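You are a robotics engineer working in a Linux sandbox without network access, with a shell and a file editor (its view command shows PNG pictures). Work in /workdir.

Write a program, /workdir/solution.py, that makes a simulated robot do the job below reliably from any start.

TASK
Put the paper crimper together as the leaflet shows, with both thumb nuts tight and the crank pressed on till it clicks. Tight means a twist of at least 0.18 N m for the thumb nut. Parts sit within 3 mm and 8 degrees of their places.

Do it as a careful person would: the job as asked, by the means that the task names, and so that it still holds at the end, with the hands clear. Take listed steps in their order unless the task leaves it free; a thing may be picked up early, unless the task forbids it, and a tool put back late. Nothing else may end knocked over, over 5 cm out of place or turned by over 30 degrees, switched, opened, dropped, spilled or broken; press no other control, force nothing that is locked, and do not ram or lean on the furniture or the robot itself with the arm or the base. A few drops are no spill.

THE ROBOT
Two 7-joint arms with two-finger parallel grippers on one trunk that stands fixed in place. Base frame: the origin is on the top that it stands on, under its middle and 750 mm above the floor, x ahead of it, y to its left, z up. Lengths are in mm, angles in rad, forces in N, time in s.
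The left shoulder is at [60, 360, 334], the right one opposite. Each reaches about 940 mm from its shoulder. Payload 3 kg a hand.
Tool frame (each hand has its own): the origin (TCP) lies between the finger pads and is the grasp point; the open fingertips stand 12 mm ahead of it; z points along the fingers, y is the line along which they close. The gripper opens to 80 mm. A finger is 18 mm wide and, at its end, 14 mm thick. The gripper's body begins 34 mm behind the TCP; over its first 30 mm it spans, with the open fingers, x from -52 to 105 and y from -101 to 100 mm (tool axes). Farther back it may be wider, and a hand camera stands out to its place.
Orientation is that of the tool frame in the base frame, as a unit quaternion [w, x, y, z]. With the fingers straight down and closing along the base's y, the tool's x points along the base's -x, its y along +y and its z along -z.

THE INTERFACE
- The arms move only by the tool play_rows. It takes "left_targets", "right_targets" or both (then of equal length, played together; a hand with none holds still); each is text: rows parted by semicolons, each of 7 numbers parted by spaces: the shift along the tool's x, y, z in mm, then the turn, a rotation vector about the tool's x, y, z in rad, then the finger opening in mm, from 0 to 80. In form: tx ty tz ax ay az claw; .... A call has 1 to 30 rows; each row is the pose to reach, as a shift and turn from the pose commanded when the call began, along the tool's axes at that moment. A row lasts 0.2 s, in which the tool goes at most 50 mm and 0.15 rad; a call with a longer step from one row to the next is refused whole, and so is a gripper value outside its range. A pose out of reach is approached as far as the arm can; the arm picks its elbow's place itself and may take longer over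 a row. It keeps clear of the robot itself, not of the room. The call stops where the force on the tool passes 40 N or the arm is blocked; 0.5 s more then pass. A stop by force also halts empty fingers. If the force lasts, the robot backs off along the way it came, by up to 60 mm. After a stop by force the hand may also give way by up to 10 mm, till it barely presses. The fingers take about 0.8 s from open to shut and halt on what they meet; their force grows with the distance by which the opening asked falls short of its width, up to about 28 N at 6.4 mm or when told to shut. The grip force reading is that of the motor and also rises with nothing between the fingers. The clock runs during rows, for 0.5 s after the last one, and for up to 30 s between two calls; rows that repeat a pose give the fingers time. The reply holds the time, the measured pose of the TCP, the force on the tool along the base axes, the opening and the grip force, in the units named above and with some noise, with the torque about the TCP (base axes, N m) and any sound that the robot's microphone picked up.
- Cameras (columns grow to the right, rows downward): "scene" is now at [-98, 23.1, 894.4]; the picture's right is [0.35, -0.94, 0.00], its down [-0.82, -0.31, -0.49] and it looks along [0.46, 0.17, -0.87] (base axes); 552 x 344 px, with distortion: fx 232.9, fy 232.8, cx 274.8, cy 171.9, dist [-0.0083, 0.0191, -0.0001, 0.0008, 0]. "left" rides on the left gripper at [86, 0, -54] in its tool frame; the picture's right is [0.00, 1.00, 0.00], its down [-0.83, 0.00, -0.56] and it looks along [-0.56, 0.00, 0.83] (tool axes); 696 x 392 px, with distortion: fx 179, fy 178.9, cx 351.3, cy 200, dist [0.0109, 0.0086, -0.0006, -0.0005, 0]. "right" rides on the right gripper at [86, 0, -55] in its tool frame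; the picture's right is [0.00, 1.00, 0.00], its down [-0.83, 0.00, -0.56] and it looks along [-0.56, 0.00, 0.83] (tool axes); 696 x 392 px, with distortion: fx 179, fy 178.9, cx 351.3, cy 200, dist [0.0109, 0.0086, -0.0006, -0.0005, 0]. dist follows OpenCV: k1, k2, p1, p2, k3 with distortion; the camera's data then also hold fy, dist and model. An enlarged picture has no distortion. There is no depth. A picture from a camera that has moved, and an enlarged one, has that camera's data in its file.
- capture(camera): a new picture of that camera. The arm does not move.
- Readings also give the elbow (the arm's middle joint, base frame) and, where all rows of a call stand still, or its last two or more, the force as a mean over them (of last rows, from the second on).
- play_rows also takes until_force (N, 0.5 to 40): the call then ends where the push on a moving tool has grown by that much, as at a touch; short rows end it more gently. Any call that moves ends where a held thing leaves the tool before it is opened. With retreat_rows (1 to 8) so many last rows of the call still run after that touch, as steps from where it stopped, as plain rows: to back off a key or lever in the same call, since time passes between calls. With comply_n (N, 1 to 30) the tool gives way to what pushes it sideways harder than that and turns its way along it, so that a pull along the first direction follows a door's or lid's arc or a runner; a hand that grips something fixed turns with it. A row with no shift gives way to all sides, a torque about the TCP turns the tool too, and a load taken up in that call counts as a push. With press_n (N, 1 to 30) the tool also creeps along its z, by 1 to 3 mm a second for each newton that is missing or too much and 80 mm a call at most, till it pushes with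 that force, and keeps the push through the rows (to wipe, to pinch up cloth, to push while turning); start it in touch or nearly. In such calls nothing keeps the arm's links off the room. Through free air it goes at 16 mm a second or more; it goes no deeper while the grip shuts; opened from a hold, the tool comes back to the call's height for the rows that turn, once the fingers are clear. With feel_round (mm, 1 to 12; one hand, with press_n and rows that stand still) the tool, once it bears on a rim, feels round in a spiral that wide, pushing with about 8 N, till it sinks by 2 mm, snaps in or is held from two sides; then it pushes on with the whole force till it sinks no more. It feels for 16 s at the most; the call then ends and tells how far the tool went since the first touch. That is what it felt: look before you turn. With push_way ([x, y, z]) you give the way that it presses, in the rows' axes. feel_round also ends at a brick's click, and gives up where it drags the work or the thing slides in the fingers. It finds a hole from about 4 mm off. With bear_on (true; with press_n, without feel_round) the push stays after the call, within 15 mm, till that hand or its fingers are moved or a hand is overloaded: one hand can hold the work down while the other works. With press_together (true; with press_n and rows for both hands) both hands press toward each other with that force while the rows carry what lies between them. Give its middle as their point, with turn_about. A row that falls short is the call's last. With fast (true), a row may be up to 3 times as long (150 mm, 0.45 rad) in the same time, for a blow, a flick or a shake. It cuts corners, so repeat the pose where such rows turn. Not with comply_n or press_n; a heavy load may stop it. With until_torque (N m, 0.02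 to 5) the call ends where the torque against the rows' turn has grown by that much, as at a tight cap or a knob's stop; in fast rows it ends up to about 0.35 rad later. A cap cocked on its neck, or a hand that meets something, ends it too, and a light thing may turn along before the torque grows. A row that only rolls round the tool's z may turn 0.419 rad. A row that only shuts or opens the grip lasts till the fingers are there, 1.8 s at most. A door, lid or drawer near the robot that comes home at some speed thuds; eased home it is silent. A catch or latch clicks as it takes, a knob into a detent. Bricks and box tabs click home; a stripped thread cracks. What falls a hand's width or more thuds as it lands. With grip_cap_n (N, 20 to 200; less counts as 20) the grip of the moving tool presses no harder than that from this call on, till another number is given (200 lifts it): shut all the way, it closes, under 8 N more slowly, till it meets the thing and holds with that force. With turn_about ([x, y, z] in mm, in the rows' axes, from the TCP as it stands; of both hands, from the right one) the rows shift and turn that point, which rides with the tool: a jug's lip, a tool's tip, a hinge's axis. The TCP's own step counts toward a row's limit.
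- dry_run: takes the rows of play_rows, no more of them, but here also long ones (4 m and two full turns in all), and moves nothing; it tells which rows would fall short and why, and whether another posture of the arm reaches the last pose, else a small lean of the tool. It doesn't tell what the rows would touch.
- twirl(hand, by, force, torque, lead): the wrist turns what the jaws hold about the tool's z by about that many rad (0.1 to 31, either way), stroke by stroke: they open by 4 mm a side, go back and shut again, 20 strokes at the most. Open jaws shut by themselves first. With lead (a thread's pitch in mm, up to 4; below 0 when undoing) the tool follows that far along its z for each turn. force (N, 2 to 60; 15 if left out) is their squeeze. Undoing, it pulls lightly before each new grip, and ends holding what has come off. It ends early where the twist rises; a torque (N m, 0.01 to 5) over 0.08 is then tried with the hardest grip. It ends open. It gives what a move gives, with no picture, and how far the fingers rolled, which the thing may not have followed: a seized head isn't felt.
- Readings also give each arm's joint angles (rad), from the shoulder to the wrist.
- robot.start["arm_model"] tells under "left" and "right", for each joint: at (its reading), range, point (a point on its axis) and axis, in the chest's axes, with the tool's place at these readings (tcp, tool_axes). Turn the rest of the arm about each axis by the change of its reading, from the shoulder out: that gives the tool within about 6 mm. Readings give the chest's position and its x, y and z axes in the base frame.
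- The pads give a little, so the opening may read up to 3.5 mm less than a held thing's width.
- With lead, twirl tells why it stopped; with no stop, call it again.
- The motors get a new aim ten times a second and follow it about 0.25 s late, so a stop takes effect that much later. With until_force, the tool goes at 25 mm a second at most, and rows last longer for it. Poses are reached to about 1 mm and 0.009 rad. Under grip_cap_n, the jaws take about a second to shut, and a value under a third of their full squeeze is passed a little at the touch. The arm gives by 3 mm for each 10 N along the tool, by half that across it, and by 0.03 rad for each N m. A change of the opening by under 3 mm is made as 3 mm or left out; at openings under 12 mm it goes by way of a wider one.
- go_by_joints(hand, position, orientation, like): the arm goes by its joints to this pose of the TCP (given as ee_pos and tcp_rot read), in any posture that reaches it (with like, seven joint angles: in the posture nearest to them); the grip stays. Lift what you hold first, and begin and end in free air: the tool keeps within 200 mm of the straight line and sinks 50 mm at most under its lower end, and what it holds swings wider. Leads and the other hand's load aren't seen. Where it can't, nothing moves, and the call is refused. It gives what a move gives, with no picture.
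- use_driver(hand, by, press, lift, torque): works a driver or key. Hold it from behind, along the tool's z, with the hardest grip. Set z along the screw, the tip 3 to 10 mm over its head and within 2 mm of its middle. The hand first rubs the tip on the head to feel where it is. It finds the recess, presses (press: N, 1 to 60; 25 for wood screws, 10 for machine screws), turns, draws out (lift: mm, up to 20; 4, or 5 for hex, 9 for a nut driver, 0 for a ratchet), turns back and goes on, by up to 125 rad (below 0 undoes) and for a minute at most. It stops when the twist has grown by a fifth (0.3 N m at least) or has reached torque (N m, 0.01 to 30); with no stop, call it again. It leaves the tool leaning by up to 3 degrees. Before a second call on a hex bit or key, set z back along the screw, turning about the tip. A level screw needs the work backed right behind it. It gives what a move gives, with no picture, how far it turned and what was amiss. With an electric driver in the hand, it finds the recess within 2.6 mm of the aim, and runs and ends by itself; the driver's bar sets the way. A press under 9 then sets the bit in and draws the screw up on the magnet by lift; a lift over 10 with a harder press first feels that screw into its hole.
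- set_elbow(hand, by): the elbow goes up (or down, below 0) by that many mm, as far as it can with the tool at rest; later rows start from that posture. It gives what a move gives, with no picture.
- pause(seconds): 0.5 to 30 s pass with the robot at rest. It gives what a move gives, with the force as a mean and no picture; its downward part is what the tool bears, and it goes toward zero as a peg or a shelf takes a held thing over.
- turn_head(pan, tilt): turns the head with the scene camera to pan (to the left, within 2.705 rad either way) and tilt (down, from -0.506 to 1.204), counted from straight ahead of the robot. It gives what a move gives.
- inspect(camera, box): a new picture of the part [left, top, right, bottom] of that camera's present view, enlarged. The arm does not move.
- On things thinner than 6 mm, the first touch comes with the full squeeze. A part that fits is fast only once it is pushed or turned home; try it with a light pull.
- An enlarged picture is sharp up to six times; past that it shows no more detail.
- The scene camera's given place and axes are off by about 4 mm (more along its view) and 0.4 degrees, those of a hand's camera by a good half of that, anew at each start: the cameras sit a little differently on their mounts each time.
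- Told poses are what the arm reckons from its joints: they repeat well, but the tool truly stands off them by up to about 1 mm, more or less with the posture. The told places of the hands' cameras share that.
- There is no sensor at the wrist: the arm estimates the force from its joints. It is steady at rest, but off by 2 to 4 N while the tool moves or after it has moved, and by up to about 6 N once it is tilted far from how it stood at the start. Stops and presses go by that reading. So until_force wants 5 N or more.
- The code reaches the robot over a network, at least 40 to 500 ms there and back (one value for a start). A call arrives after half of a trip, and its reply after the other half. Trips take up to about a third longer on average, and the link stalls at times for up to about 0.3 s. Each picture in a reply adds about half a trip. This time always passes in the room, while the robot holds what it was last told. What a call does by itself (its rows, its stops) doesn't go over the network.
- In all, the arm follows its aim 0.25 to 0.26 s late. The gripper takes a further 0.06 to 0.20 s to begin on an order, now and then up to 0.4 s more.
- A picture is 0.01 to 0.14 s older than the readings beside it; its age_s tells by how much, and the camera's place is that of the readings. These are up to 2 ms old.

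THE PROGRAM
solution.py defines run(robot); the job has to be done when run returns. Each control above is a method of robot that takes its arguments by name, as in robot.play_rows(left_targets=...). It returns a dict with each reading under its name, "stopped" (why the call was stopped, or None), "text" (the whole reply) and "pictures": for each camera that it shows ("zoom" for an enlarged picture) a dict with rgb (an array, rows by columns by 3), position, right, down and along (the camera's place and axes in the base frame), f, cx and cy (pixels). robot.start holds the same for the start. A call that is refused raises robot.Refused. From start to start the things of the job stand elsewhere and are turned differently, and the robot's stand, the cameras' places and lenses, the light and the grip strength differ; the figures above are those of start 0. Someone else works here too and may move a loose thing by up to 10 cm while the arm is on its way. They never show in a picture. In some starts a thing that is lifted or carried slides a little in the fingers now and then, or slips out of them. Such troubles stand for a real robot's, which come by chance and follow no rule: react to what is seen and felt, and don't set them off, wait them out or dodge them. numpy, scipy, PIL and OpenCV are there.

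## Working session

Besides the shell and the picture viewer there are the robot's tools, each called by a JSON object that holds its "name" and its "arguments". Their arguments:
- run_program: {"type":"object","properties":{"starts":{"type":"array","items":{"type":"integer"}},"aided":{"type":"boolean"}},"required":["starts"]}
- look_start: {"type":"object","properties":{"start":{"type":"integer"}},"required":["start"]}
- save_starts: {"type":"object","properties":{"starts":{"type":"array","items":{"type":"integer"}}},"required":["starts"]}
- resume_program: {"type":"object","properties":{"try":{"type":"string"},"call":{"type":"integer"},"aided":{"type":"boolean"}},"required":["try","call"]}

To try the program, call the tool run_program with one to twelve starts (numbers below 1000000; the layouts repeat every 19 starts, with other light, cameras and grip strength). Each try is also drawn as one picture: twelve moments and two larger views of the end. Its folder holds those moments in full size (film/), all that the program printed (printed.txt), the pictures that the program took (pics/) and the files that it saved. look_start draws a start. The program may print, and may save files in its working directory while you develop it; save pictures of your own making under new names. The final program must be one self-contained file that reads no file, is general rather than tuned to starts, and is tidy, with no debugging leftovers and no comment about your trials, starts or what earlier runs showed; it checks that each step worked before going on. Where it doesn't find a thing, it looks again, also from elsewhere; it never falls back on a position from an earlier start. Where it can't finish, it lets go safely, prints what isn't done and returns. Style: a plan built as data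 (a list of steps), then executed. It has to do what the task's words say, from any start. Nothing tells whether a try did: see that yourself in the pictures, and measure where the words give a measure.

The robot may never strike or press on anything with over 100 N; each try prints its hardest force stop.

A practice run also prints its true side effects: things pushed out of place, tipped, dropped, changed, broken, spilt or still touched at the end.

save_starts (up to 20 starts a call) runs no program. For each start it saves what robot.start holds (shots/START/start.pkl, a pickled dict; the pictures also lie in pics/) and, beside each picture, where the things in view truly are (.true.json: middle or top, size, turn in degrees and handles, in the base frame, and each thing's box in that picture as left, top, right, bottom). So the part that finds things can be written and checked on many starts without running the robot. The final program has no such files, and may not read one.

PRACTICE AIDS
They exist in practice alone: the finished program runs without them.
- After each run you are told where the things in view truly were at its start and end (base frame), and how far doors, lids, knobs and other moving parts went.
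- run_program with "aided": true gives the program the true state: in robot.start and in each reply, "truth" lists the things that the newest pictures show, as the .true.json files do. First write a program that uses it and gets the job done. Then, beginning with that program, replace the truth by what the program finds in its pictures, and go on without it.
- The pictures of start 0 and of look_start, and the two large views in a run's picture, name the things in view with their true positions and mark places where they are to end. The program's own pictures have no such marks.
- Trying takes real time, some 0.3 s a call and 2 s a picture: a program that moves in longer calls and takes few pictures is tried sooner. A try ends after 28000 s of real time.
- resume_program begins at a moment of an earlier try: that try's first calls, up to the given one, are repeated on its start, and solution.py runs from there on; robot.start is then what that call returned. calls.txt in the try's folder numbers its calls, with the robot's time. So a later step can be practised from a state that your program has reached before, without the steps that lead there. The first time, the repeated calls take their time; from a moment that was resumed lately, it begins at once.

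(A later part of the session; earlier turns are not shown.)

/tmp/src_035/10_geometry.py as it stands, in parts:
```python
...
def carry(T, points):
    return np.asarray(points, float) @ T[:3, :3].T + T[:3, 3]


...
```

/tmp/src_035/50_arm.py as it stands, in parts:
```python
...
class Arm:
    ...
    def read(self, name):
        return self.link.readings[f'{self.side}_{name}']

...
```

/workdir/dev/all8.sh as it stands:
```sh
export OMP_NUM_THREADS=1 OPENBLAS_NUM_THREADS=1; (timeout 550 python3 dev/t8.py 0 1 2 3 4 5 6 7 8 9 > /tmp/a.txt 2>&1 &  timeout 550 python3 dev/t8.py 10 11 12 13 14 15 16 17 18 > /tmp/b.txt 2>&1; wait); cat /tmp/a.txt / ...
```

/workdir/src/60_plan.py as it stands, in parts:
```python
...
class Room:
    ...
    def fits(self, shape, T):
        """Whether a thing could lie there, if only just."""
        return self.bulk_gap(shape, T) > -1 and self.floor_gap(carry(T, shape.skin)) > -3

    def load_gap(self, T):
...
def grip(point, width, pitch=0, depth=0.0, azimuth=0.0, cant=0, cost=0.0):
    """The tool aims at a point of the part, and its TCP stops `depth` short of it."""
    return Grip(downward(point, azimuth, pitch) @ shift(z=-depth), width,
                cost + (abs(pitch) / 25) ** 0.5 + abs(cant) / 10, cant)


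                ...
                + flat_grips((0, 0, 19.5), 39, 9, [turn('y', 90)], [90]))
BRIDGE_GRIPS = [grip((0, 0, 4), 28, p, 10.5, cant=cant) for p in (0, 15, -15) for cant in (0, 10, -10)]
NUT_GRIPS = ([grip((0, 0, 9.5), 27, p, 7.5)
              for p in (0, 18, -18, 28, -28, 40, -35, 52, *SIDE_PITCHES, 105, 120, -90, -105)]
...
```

```bash
cd /workdir && awk '/^STEP 7/{on=1} /^STEP 8/{on=0} on' runs/035_start1/trace.txt | grep -v "inspect\|^      \|^   [0-9]* t[0-9]* play.*[0-9] $" | cut -c1-300 | head -60
```

```text
STEP 7 bridge over the posts and shafts call 223 t 371.6
 GRASP bridge ('right', 'grip', [0], 'w', 28, 'cant', 0, 'cost 1.9', 'direct', True, '[359.45 243.98  32.28]', '[ 0.01 -0.03 -1.  ]') 0.5s
   224 t376 go_b like=[-0.19, -0.6, 0.0, 2.42, 0.0, 1.32, -0.09] positio=[423.87, 430.98, 418.88] -> l [424.0, 431.3, 419.2] F [0.1, -1.6, 1.3] Tz -0.02 w 26.4 
   225 t378 go_b like=[-0.9, -0.6, 0.0, 2.42, 0.0, 1.32, 0.0] positio=[290.52, 650.29, 418.88] -> l [290.1, 650.7, 418.8] F [1.1, 0.1, -0.2] Tz -0.18 w 26.4 
   226 t381 go_b like=[-2.55, -0.2, 0.0, 2.15, 0.0, 1.6, 0.0] positio=[-274.94, 585.28, 368.78] -> l [-275.0, 585.0, 368.9] F [0.0, 0.9, 0.2] Tz -0.25 w 26.4 
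   227 t385 go_b like=[-0.6, -0.6, 0.0, 2.42, 0.0, 1.32, 0.0] positio=[366.09, -569.11, 418.14] -> r [366.7, -568.5, 418.0] F [1.1, 0.0, 0.2] Tz 0.15 w 25.5 
   229 t389 go_b like=[0.09, -0.6, 0.0, 2.42, 0.0, 1.32, 0.24] positio=[429.25, -326.08, 418.14] -> r [429.1, -325.7, 418.1] F [1.7, 1.8, -0.7] Tz -0.06 w 69.6 
   230 t392 go_b like=[1.11, 0.64, 0.0, 1.71, -0.0, 0.79, 0.59] positio=[359.55, 243.71, 120.22] -> r [359.4, 243.8, 120.1] F [0.8, 1.9, -0.5] Tz 0.01 w 69.6 
 LOCATE o031_bridge True [361.18 244.38  17.21] lean 0.0 yaw 89.7 moved [ 1.58  0.78 -0.58] sup 0.60 mid [361.2 244.4  21.2] TRUE [360.0, 245.0, 22.0] yaw -90.0 tilt 0  0.4s
 GRASP bridge ('right', 'grip', [0], 'w', 28, 'cant', 0, 'cost 1.5', 'direct', True, '[361.18 244.38  31.71]', '[ 0.  0. -1.]') 0.5s
   236 t401 go_b like=[1.1, 0.63, 0.02, 1.71, -0.01, 0.8, -0.45] positio=[361.18, 244.38, 125.14] -> r [361.6, 244.5, 125.7] F [0.4, 0.4, 0.7] Tz -0.01 w 34.5 
 STILL True  bridge [0.05 0.12 0.01] across 0.1 sup 0.59
   238 dry_run 
   244 t412 go_b like=[1.07, 0.31, 0.02, 2.3, -0.01, 0.54, -0.57] positio=[305.04, 109.18, 112.79] -> r [304.4, 108.8, 113.1] F [1.8, 1.7, 0.9] Tz 0.0 w 27.3 
 CHAOS drop bridge pitch 25 over base [310.5  110.08  99.81] lean 0.2 yaw 95.4
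 SETBACK the bridge is no longer in the hand
   249 t421 go_b like=[-0.12, -0.6, 0.0, 2.42, 0.0, 1.32, -0.23] positio=[428.34, -402.63, 418.14] -> r [428.2, -403.4, 418.3] F [0.6, 2.9, -1.2] Tz -0.02 w 0.0 
   250 t423 go_b like=[-0.9, -0.6, 0.0, 2.42, 0.0, 1.32, 0.0] positio=[290.6, -650.13, 418.14] -> r [290.2, -650.7, 417.7] F [0.9, 2.5, 1.8] Tz -0.1 w 0.0 
   251 t427 go_b like=[-2.55, -0.2, 0.0, 2.15, 0.0, 1.6, 0.0] positio=[-274.99, -585.16, 368.0] -> r [-275.2, -585.0, 367.8] F [1.0, 1.2, -0.2] Tz 0.02 w 0.0 
   252 t428 turn pan=0.0 tilt=1.15 -> r [-275.0, -585.1, 367.8] F [1.1, 1.0, -0.2] Tz 0.04 w 0.0 
   253 capture 
 STOCK o032_survey missing []
 GRASP bridge None 0.0s
   260 t438 go_b like=[-0.6, -0.6, 0.0, 2.42, 0.0, 1.32, 0.0] positio=[366.09, -569.11, 418.14] -> r [366.0, -568.9, 417.7] F [-0.6, -0.1, -0.2] Tz 0.04 w 0.0 
   262 t442 go_b like=[0.05, -0.6, 0.0, 2.42, 0.0, 1.32, 0.2] positio=[430.4, -342.77, 418.14] -> r [430.6, -342.3, 417.9] F [1.0, 0.4, 0.5] Tz 0.04 w 70.2 
   263 t445 go_b like=[0.99, 0.42, 0.0, 2.14, -0.0, 0.57, 0.48] positio=[369.05, 120.06, 102.33] -> r [368.5, 120.4, 101.8] F [1.0, -0.6, 0.2] Tz -0.1 w 70.2 
 LOCATE o033_bridge True [363.16 117.71  10.26] lean 26.2 yaw 118.4 moved [-4.38 -1.63 10.  ] sup 0.67 mid [364.8 118.4  13.8] TRUE [364.0, 120.0, 14.0] yaw -61.0 tilt 154  2.3s
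 GRASP bridge None 0.0s
 GRASP bridge None 0.0s
 GRASP bridge None 0.0s
 GRASP bridge None 0.0s
 GRASP bridge None 0.0s
 GRASP bridge None 0.0s
   269 t462 go_b like=[0.75, 0.52, 0.32, 1.95, -0.24, 0.71, -2.71] positio=[364.78, 180.41, 122.61] -> r [365.0, 180.5, 122.4] F [-0.3, 0.3, 0.2] Tz 0.02 w 0.0 
 GRASP bridge None 0.0s
   275 t475 go_b like=[0.94, 0.36, 0.05, 2.22, -0.03, 0.56, -2.66] positio=[364.78, 98.41, 112.28] -> r [364.9, 98.5, 112.6] F [0.3, 0.7, -0.3] Tz -0.13 w 70.2 
 LOCATE o034_bridge True [367.   111.15  11.96] lean 32.6 yaw 126.7 moved [ 3.84 13.44  1.7 ] sup 0.66 mid [368.8 112.3  15.3] TRUE [367.0, 113.0, 15.0] yaw -53.0 tilt 148  8.7s
 GRASP bridge None 0.0s
 GRASP bridge None 0.0s
 GRASP bridge None 0.0s
 GRASP bridge None 0.0s
 GRASP bridge None 0.0s
 GRASP bridge None 0.0s
 GRASP bridge None 0.0s
 GRASP bridge None 0.0s
 GRASP bridge None 0.0s
 GRASP bridge None 0.0s
   281 t496 go_b like=[0.94, 0.27, 0.0, 2.33, -0.0, 0.55, -2.2] positio=[368.82, 60.3, 123.31] -> r [368.6, 59.9, 123.1] F [1.2, 1.6, -0.7] Tz -0.03 w 0.0 
 GRASP bridge None 0.0s
   287 t509 go_b like=[0.98, 0.42, 0.03, 2.11, -0.02, 0.61, -2.12] positio=[368.82, 132.3, 113.76] -> r [368.8, 132.4, 113.6] F [-0.1, 1.3, 0.8] Tz -0.1 w 70.5 
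 LOCATE o035_bridge True [372.94 119.3    3.45] lean 3.3 yaw 128.6 moved [  5.94 -11.85  -8.51] sup 0.68 mid [373.  119.1   7.4] TRUE [372.0, 120.0, 8.0] yaw -51.0 tilt 177  1.6s
 GRASP bridge None 0.0s
 GRASP bridge None 0.0s
 GRASP bridge None 0.0s
   293 t523 go_b like=[0.84, 0.43, 0.0, 2.05, 0.38, 1.0, 0.58] positio=[378.69, 67.07, 117.01] -> r [378.7, 66.6, 117.0] F [-0.1, 0.9, -0.3] Tz 0.08 w 0.0 
 GRASP bridge None 0.0s
   299 t537 go_b like=[1.01, 0.45, 0.0, 2.08, -0.0, 0.61, 0.49] positio=[372.98, 139.07, 105.88] -> r [373.3, 138.7, 105.4] F [0.8, 2.4, -1.1] Tz -0.05 w 70.5 
 LOCATE o036_bridge True [377.05 131.79   3.87] lean 5.8 yaw 137.7 moved [ 4.11 -7.51  0.42] sup 0.67 mid [377.  131.4   7.8] TRUE [376.0, 132.0, 8.0] yaw -42.0 tilt 176  1.5s
 GRASP bridge None 0.0s
 GRASP bridge None 0.0s
```

```bash
cd /workdir && grep -n -B14 -A16 "no grasp reaches" runs/035_start7/trace.txt | grep -v "inspect" | cut -c1-260 | head -70; sh dev/all8.sh | cut -c1-220
```

```text
270-   229 t376 play left_ta=2 rows ..-0.16 -0.04 -40.25 -0 -0 -0 26.5 -> l [304.7, 99.3, 112.2] F [3.0, 0.6, 2.3] Tz -0.02 w 26.6 
271-   230 t378 play left_ta=3 rows ..0 0 0 0 0 1.22 26.5 -> l [304.9, 99.0, 112.1] F [1.4, 1.8, -0.9] Tz 0.1 w 26.6 
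272-   232 t380 play left_ta=3 rows ..0 0 0 0 0 -1.22 26.5 -> l [305.1, 99.0, 112.3] F [1.4, 1.5, 1.7] Tz 0.03 w 26.6 
273- LOCATE o027_base True [303.52  33.56   0.02] lean 0.0 yaw -91.1 moved [-0.28 -0.52  0.02] sup 0.61 mid [303.5  33.6  37.8] TRUE [304.0, 35.0, 38.0] yaw -91.0 tilt 0  0.1s
274- LOCATE o028_sleeve True [305.08  98.42  15.78] lean 0.0 yaw -76.1 moved [ 0.28 -0.13  0.27] sup 0.81 mid [305.1  98.4  35.3] TRUE [305.0, 99.0, 36.0] yaw 9.0 tilt 0 onbase [-64.87   0.28  15.77] lean 0.0 yaw 15.0 0.1s
275-STEP 6 second sleeve on its post call 233 t 379.5
276- GRASP sleeve None 0.1s
277-   234 t382 play left_ta=2 rows ..0 0 0 0 0 0 70 -> l [305.1, 98.9, 112.2] F [1.6, 1.5, 1.6] Tz 0.02 w 69.6 
278-   235 t384 go_b like=[1.19, 0.26, -0.01, 2.38, 0.01, 0.5, -0.92] positio=[251.73, -109.48, 114.26] -> l [251.1, -109.2, 114.4] F [1.4, 1.2, -0.3] Tz -0.02 w 69.6 
279-   236 t385 play left_ta=3 rows ..0 0 0 0 0 -1.22 70 -> l [252.0, -109.2, 114.3] F [2.7, 0.8, 0.5] Tz 0.02 w 69.6 
280-   238 t387 play left_ta=3 rows ..0 0 0 0 0 1.22 70 -> l [252.0, -109.6, 114.2] F [4.8, 0.6, 1.5] Tz -0.03 w 69.6 
281- LOCATE o029_sleeve True [ 233.99 -122.05   13.57] lean 92.4 yaw 33.1 moved [-2.79 -0.71  2.63] sup 0.70 mid [ 250.3 -111.4   12.8] TRUE [250.0, -111.0, 14.0] yaw -56.0 tilt 90  0.3s
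282- LOCATE o030_thumb_nut True [ 278.05 -132.24    4.42] lean 0.0 yaw -0.0 moved [-1.59 -0.24 -5.29] sup 0.74 mid [ 278.1 -132.2   11.5] TRUE [277.0, -131.0, 13.0] yaw 4.0 tilt 0  0.3s
283- GRASP sleeve None 0.1s
284: SETBACK no grasp reaches the sleeve
285-   240 t392 play left_ta=3 rows ..0 0 -25 -0 -0 -0 70 -> l [251.5, -109.1, 139.4] F [2.8, 2.5, -0.6] Tz -0.09 w 69.6 
286-   241 t394 go_b like=[0.31, -0.6, 0.0, 2.42, 0.0, 1.32, -0.54] positio=[412.34, 245.73, 419.22] -> l [412.8, 245.9, 419.5] F [2.4, -0.8, 1.6] Tz -0.04 w 69.6 
287-   242 t397 go_b like=[-0.9, -0.6, 0.0, 2.42, 0.0, 1.32, 0.0] positio=[290.28, 649.98, 419.22] -> l [290.0, 650.2, 419.1] F [4.1, -0.2, 0.5] Tz -0.05 w 69.6 
288-   243 t401 go_b like=[-2.55, -0.2, 0.0, 2.15, 0.0, 1.6, 0.0] positio=[-275.15, 585.15, 369.12] -> l [-275.3, 585.2, 368.7] F [4.8, 1.0, 0.8] Tz -0.29 w 69.6 
289-   244 t402 turn pan=0.0 tilt=1.15 -> l [-275.1, 585.3, 368.7] F [4.8, 0.7, 0.5] Tz -0.27 w 69.6 
290-   245 capture 
291- STOCK o031_survey missing []
292-      base [304.33  34.52  -0.65] lean 0.4 yaw -90.6 mid [304.3  34.3  37.1] TRUE [304.0, 35.0, 38.0] yaw -91.0 tilt 0
293-      leaflet [447.99  94.31   1.77] lean 63.0 yaw -93.6 
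294-      fittings board [ 301.15 -170.03   -0.01] lean 0.1 yaw -83.6 
295-      roller board [313.69 243.21   0.05] lean 0.2 yaw -90.0 
296-      bridge [359.75 244.23  17.77] lean 1.4 yaw 89.4 mid [359.7 244.3  21.8] TRUE [360.0, 245.0, 22.0] yaw -90.0 tilt 0
297-      crank [ 388.03 -204.75   16.93] lean 94.4 yaw -44.6 mid [ 383.4 -233.7   15. ] TRUE [383.0, -235.0, 14.0] yaw -46.0 tilt 92
298-      thumb nut [ 279.67 -131.99    9.72] lean 24.7 yaw 138.0 mid [ 277.  -130.8   16.1] TRUE [277.0, -131.0, 13.0] yaw 4.0 tilt 0
299-      thumb nut [ 388.47 -123.82    9.93] lean 29.3 yaw 138.7 mid [ 385.2 -122.7   16.1] TRUE [385.0, -124.0, 13.0] yaw 171.0 tilt 0
300-      sleeve [ 236.86 -121.48   11.  ] lean 78.3 yaw 38.3 mid [ 251.7 -109.5   15. ] TRUE [250.0, -111.0, 14.0] yaw -56.0 tilt 90
0|idl r p-27 k1.4|dri r p-18|sle r|thu r p28|thu r k0.8|cra l FLAT51 12s
1|sle r|thu l p18|cra l p78 knob 9s
2|sle r|sle l p-60 s2.1 d44|thu l|cra l FLAT51 9s
3|sle l|bri r k0.9|thu r|cra r FLAT29 knob ->[200. -22.](1s) r p-60 knob 9s
4|sle r|thu l|cra l FLAT26 ->[170. -52.](3s) r p-60 knob 13s
5|idl r k0.9|sle l|thu l p-28|cra l p65 s1.9 d10 8s
6|idl r k1.0|sle r|sle r|thu r k1.6|cra l p78 knob 9s
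7|sle l|thu r|cra l p-60 knob 6s
8|idl r p-18|sle l|thu r|thu l p-18|cra l p-60 knob 8s
9|idl r p-18|sle r|sle l p78 d14|bri r c10|thu r p18|cra l FLAT51 15s
10|idl r k0.9|dri r p-18|sle r|thu r p28|cra l FLAT51 12s
11|sle r|sle l p78 d14|thu r k1.8 LOOK1.7|cra l FLAT51 16s
12|sle l|thu r|thu l p-18|cra l p-45 knob 7s
13|idl r p-18|sle l FLAT39 k1.6 ->[ 230. -201.](6s) l p78 s1.3 d29|thu l|cra l p-45 knob 19s
14|sle r|sle l p65|thu r|cra l p-45 knob 10s
15|idl r k0.9|sle l p-45 d14|thu r p18|thu r|cra l p-75 knob d4 15s
16|idl r p-18|dri r p-18|sle r|sle r k0.8|thu l k1.9|thu l p-18|cra l p78 knob k0.8 10s
17|idl r p-33|sle l p25|thu r p18|thu l p-18|cra l p78 knob 13s
18|sle r|sle l p78 d5|thu l|cra l p78 knob 10s
```

```bash
cd /workdir && sed -n 300,335p runs/035_start7/trace.txt | grep -v "inspect" | cut -c1-260; grep -n CHAOS runs/035_start7/trace.txt; python3 - <<'E'
import cv2
a=cv2.imread('runs/035_start7/o029_sleeve.jpg'); b=cv2.imread('runs/035_start1/o035_bridge.jpg')
import numpy as np
cv2.imwrite('dev/out.jpg',np.vstack([a,b]))
E
```

```text
      sleeve [ 236.86 -121.48   11.  ] lean 78.3 yaw 38.3 mid [ 251.7 -109.5   15. ] TRUE [250.0, -111.0, 14.0] yaw -56.0 tilt 90
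      idler roller [304.56  55.71  16.02] lean 0.4 yaw 38.0 mid [304.5  55.6  40.1] TRUE [304.0, 57.0, 41.0] yaw -64.0 tilt 0
      drive roller [304.09  13.12  16.06] lean 0.4 yaw -0.7 mid [304.1  12.9  47.7] TRUE [303.0, 15.0, 49.0] yaw -130.0 tilt 0
      sleeve [305.04  99.41  15.53] lean 0.4 yaw -75.6 mid [305.   99.3  35. ] TRUE [305.0, 99.0, 36.0] yaw 9.0 tilt 0
 GRASP sleeve None 0.1s
   252 t411 go_b like=[-0.6, -0.6, 0.0, 2.42, 0.0, 1.32, 0.0] positio=[365.72, 568.97, 419.22] -> l [366.0, 569.0, 420.1] F [2.8, 1.5, 0.0] Tz -0.11 w 69.6 
   253 t415 go_b like=[1.18, 0.26, 0.0, 2.38, -0.0, 0.5, 0.66] positio=[251.74, -109.52, 114.25] -> l [251.6, -109.7, 114.1] F [2.3, 1.8, 1.0] Tz 0.07 w 69.6 
   254 t417 play left_ta=3 rows ..0 0 0 0 0 1.22 70 -> l [251.7, -109.7, 114.4] F [3.8, 0.6, 0.4] Tz 0.12 w 69.6 
   256 t418 play left_ta=3 rows ..0 0 0 0 0 -1.23 70 -> l [252.0, -109.5, 113.9] F [1.2, 0.1, 0.7] Tz 0.17 w 69.6 
 LOCATE o032_sleeve True [ 234.9  -121.7    12.87] lean 85.2 yaw -144.3 moved [-1.95 -0.22  1.86] sup 0.69 mid [ 250.7 -110.4   14.5] TRUE [250.0, -111.0, 14.0] yaw -56.0 tilt 90  0.3s
 LOCATE o033_thumb_nut True [ 278.02 -132.14    4.75] lean 0.0 yaw 0.0 moved [-1.66 -0.15 -4.97] sup 0.74 mid [ 278.  -132.1   11.8] TRUE [277.0, -131.0, 13.0] yaw 4.0 tilt 0  0.3s
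 GRASP sleeve None 0.1s
 GRASP sleeve ('right', 'grip', [4], 'w', 18, 'cant', 0, 'cost 6.3', 'direct', True, '[242.84 -95.99  22.44]', '[ 0.23  0.17 -0.96]') 3.2s
 GRASP sleeve ('right', 'grip', [4], 'w', 18, 'cant', 0, 'cost 6.3', 'direct', True, '[242.84 -95.99  22.44]', '[ 0.23  0.17 -0.96]') 3.1s
 GRASP sleeve ('right', 'grip', [4], 'w', 18, 'cant', 0, 'cost 6.3', 'direct', True, '[242.84 -95.99  22.44]', '[ 0.23  0.17 -0.96]') 3.1s
 GRASP sleeve ('left', 'grip', [7], 'w', 18, 'cant', 0, 'cost 5.5', 'direct', True, '[270.14 -86.23  23.98]', '[-0.35 -0.25 -0.9 ]') 3.2s
 GRASP sleeve ('left', 'grip', [7], 'w', 18, 'cant', 0, 'cost 5.5', 'direct', True, '[270.14 -86.23  23.98]', '[-0.35 -0.25 -0.9 ]') 3.3s
 GRASP sleeve ('left', 'grip', [7], 'w', 18, 'cant', 0, 'cost 4.7', 'direct', True, '[265.07 -74.68  23.42]', '[ 0.46  0.33 -0.82]') 2.3s
 GRASP sleeve ('left', 'grip', [7], 'w', 18, 'cant', 0, 'cost 4.7', 'direct', True, '[265.07 -74.68  23.42]', '[ 0.46  0.33 -0.82]') 2.4s
 GRASP sleeve ('left', 'grip', [7], 'w', 18, 'cant', 0, 'cost 4.7', 'direct', True, '[265.07 -74.68  23.42]', '[ 0.46  0.33 -0.82]') 2.2s
 GRASP sleeve ('left', 'grip', [7], 'w', 18, 'cant', 0, 'cost 4.7', 'direct', True, '[265.07 -74.68  23.42]', '[ 0.46  0.33 -0.82]') 2.2s
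 GRASP sleeve ('left', 'grip', [7], 'w', 18, 'cant', 0, 'cost 4.7', 'direct', True, '[265.07 -74.68  23.42]', '[ 0.46  0.33 -0.82]') 2.2s
 GRASP sleeve ('left', 'grip', [7], 'w', 18, 'cant', 0, 'cost 4.7', 'direct', True, '[265.07 -74.68  23.42]', '[ 0.46  0.33 -0.82]') 2.2s
 GRASP sleeve ('left', 'grip', [7], 'w', 18, 'cant', 0, 'cost 4.7', 'direct', True, '[265.07 -74.68  23.42]', '[ 0.46  0.33 -0.82]') 2.2s
 GRASP sleeve ('left', 'grip', [7], 'w', 18, 'cant', 0, 'cost 4.7', 'direct', True, '[265.07 -74.68  23.42]', '[ 0.46  0.33 -0.82]') 2.2s
 GRASP sleeve ('left', 'grip', [7], 'w', 18, 'cant', 0, 'cost 4.7', 'direct', True, '[265.07 -74.68  23.42]', '[ 0.46  0.33 -0.82]') 2.3s
 GRASP sleeve ('left', 'grip', [7], 'w', 18, 'cant', 0, 'cost 4.7', 'direct', True, '[265.07 -74.68  23.42]', '[ 0.46  0.33 -0.82]') 2.3s
   258 t451 play left_ta=2 rows ..0 0 0 0 0 0 0 -> l [252.1, -109.6, 113.8] F [1.1, 0.4, 0.6] Tz 0.08 w 0.0 
   259 t454 go_b like=[1.27, 0.31, 0.01, 2.28, -0.83, 0.58, -1.15] positio=[244.97, -147.35, 123.66] -> l [245.4, -147.1, 123.4] F [4.3, -0.1, 0.4] Tz -0.01 w 0.0 
   260 t460 play left_ta=23 rows ..-42.26 -0 90.63 0 -0 -0 0 until_f=10 -> l [244.6, -147.4, 23.3] F [3.0, 1.1, 0.5] Tz 0.06 w 0.0 
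   261 t462 play left_ta=6 rows ..-0 -24 0 0 -0 0 0 until_f=10 -> l [244.6, -123.8, 23.7] F [4.7, 1.6, -0.4] Tz -0.16 w 0.0 
   262 t462 play left_ta=1 rows ..-0 2.4 0 0 0 -0 0 -> l [244.7, -125.6, 23.6] F [4.8, 2.0, -0.1] Tz -0.14 w 0.0 
   263 t464 play left_ta=4 rows ..38.69 0 -82.96 0 0 -0 0 -> l [245.2, -125.0, 114.9] F [4.7, 0.2, -0.5] Tz 0.05 w 0.0 
 GRASP sleeve ('right', 'grip', [4], 'w', 18, 'cant', 0, 'cost 6.3', 'direct', True, '[242.84 -95.99  22.44]', '[ 0.23  0.17 -0.96]') 3.3s
   264 t470 go_b like=[-0.05, -0.6, 0.0, 2.42, 0.0, 1.32, -0.44] positio=[429.85, 379.39, 419.22] -> l [430.0, 379.8, 419.6] F [2.9, 0.2, -0.3] Tz 0.01 w 0.0 
   265 t473 go_b like=[-0.9, -0.6, 0.0, 2.42, 0.0, 1.32, 0.0] positio=[290.28, 649.98, 419.22] -> l [290.3, 650.2, 419.3] F [1.8, 0.8, 0.1] Tz -0.05 w 0.0 
219: CHAOS drop sleeve pitch 0 over base [304.89 -30.59  99.83] lean 0.2 yaw -106.2
665: CHAOS drop crank pitch 0 over base [299.66  83.15  99.85] lean 0.1 yaw -28.8
```

View /workdir/dev/out.jpg

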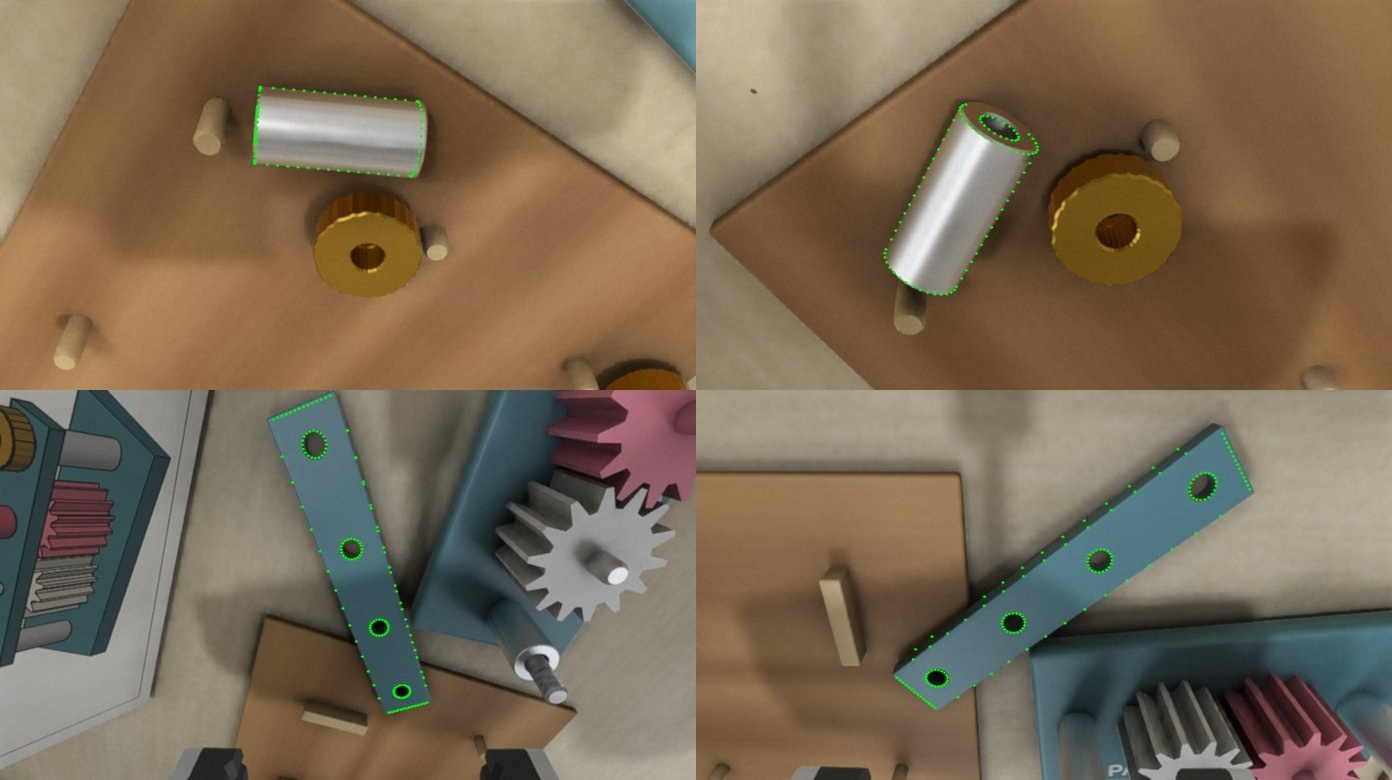

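```bash
cd /workdir && python3 - <<'E'
def sub(f,a,b):
    s=open(f).read(); assert s.count(a)==1,(f,a,s.count(a)); open(f,'w').write(s.replace(a,b))
P='src/60_plan.py'
sub(P,'''BRIDGE_GRIPS = [grip((0, 0, 4), 28, p, 10.5, cant=cant) for p in (0, 15, -15) for cant in (0, 10, -10)]
''','''BRIDGE_GRIPS = [grip((x, 0, 4), 28, p, 10.5, cant=cant, cost=x / 30)
                for x, p, cant in product((0, 43), (0, 15, -15), (0, 10, -10))]
''')
sub(P,'carry(T, shape.skin)) > -3\n','carry(T, shape.skin)) > -4\n')
E
awk 'length>100{print FILENAME":"FNR": "$0}' src/*.py
```

```text
src/20_shapes.py:50:             skin += [ring(x, y, z, radius, int(radius * 1.5) + 4)[:, :3] for z in span(foot, top, 7)]
src/40_survey.py:72: SLABS = {'base': (82.5, 42.5, PLATE_TOP), 'roller board': (90, 100, 6), 'fittings board': (90, 100, 6)}
src/40_survey.py:91:     """Pictures taken from one place, laid flat on the table at 1 mm a pixel and sorted by colour."""
src/50_arm.py:102:     """One arm, its hand's camera, and the thing that it holds (`load`, at `hold` in the tool frame).
src/50_arm.py:208:         rows_on = np.maximum(norm(steps[:, :3], axis=1) / 32, norm(steps[:, 3:], axis=1) / 0.11).cumsum()
src/60_plan.py:73:         """By how many mm things stand too near each point: low ones for fingers, tall ones for a hand."""
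src/60_plan.py:120:         """For each path and seed: the postures along the path and their room to the joints' ends."""
src/60_plan.py:131:         """The easiest of the paths. Each lists tool poses, from the innermost to where it is entered."""
src/60_plan.py:223:                  @ shift(z=-floor_depth(abs(slant), radius)), width, 1.5 + abs(slant) / 40, spare=7.5)
src/60_plan.py:230:     knob = 28 + (PAD_TIP - floor_depth(90 - abs(pitch), 8)) * np.sin(slant) + PAD_HALF * np.cos(slant)
src/60_plan.py:259:                + [grip((35.2, 0, 42), 16, p, 0, a, cost=1.5) for p in (0, 30, -30) for a in (0, 180)]
src/60_plan.py:284:     places = [T for T in places if (T @ held_by.tool)[2, 2] < -0.5 and abs((T @ held_by.tool)[2, 1]) < 0.3]
src/60_plan.py:325:             foot = np.r_[carry(R, thing.shape.middle)[:2], carry(R, thing.shape.skin)[:, 2].min() - 0.5]
src/70_job.py:40:         return next((t for t in self.mounted if t.kind == kind and abs(t.seat[0, 3] - x) < 20), None)
src/70_job.py:262:         return [self.base.pose @ shift(x, 0, part.seat) @ turn('z', phase) @ spin for spin in part.spins]
src/70_job.py:281:                 stands = carry(held_by.tool, hand_shape(round(held_by.width)).skin)[:, 2].min() > FLOOR_GAP
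src/70_job.py:283:                 cost += way.cost + min(seating.cost, detour) + sum(held_by is g for g in self.detours)
src/70_job.py:347:             thing.rivals, thing.seat, thing.placed = [inv(seat) @ thing.pose], inv(self.base.pose) @ seat, False
src/70_job.py:359:         """The way among the paths that leaves a part at the best place for going on the base at x."""
src/70_job.py:378:                 and carry(places[-1], thing.shape.middle)[0] > min(thing.middle[0], MAST_SHADOW) - 1]
src/70_job.py:429:             arm.play([[0, 0, 0, 0, 0, 0, 0]] * 2, press_n=9, push_way=(-UP @ arm.tool[:3, :3]).tolist(),
src/70_job.py:448:             off = self.tip_offset(views, x, PARTS[kind].contact) if self.mounted_at('bridge', 0) else (0, 0)
src/70_job.py:464:         if norm(seat[:2, 3] - (x, 0)) < 2 and lean(seat) < 6 and seat[2, 3] < PARTS[thing.kind].home:
src/70_job.py:471:         thing = self.mounted_at(kind, x) or min(spares, key=lambda t: lean(t.pose) > 20, default=None)
src/70_job.py:474:         if thing.placed or thing in self.mounted and self.in_place(self.hover_near(thing), thing, x):
src/70_job.py:494:             paths = [[T @ turn('z', roll) for roll in (*rolls[::-1], 0)] + [shift(z=45) @ T] for T in grasps]
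src/70_job.py:519:         """Screws a nut down in strokes, then turns on in small steps till its twist shows it tight."""
src/70_job.py:551:         It is when it holds a high twist for three steps, or till its knurl wedges the fingers apart.
```

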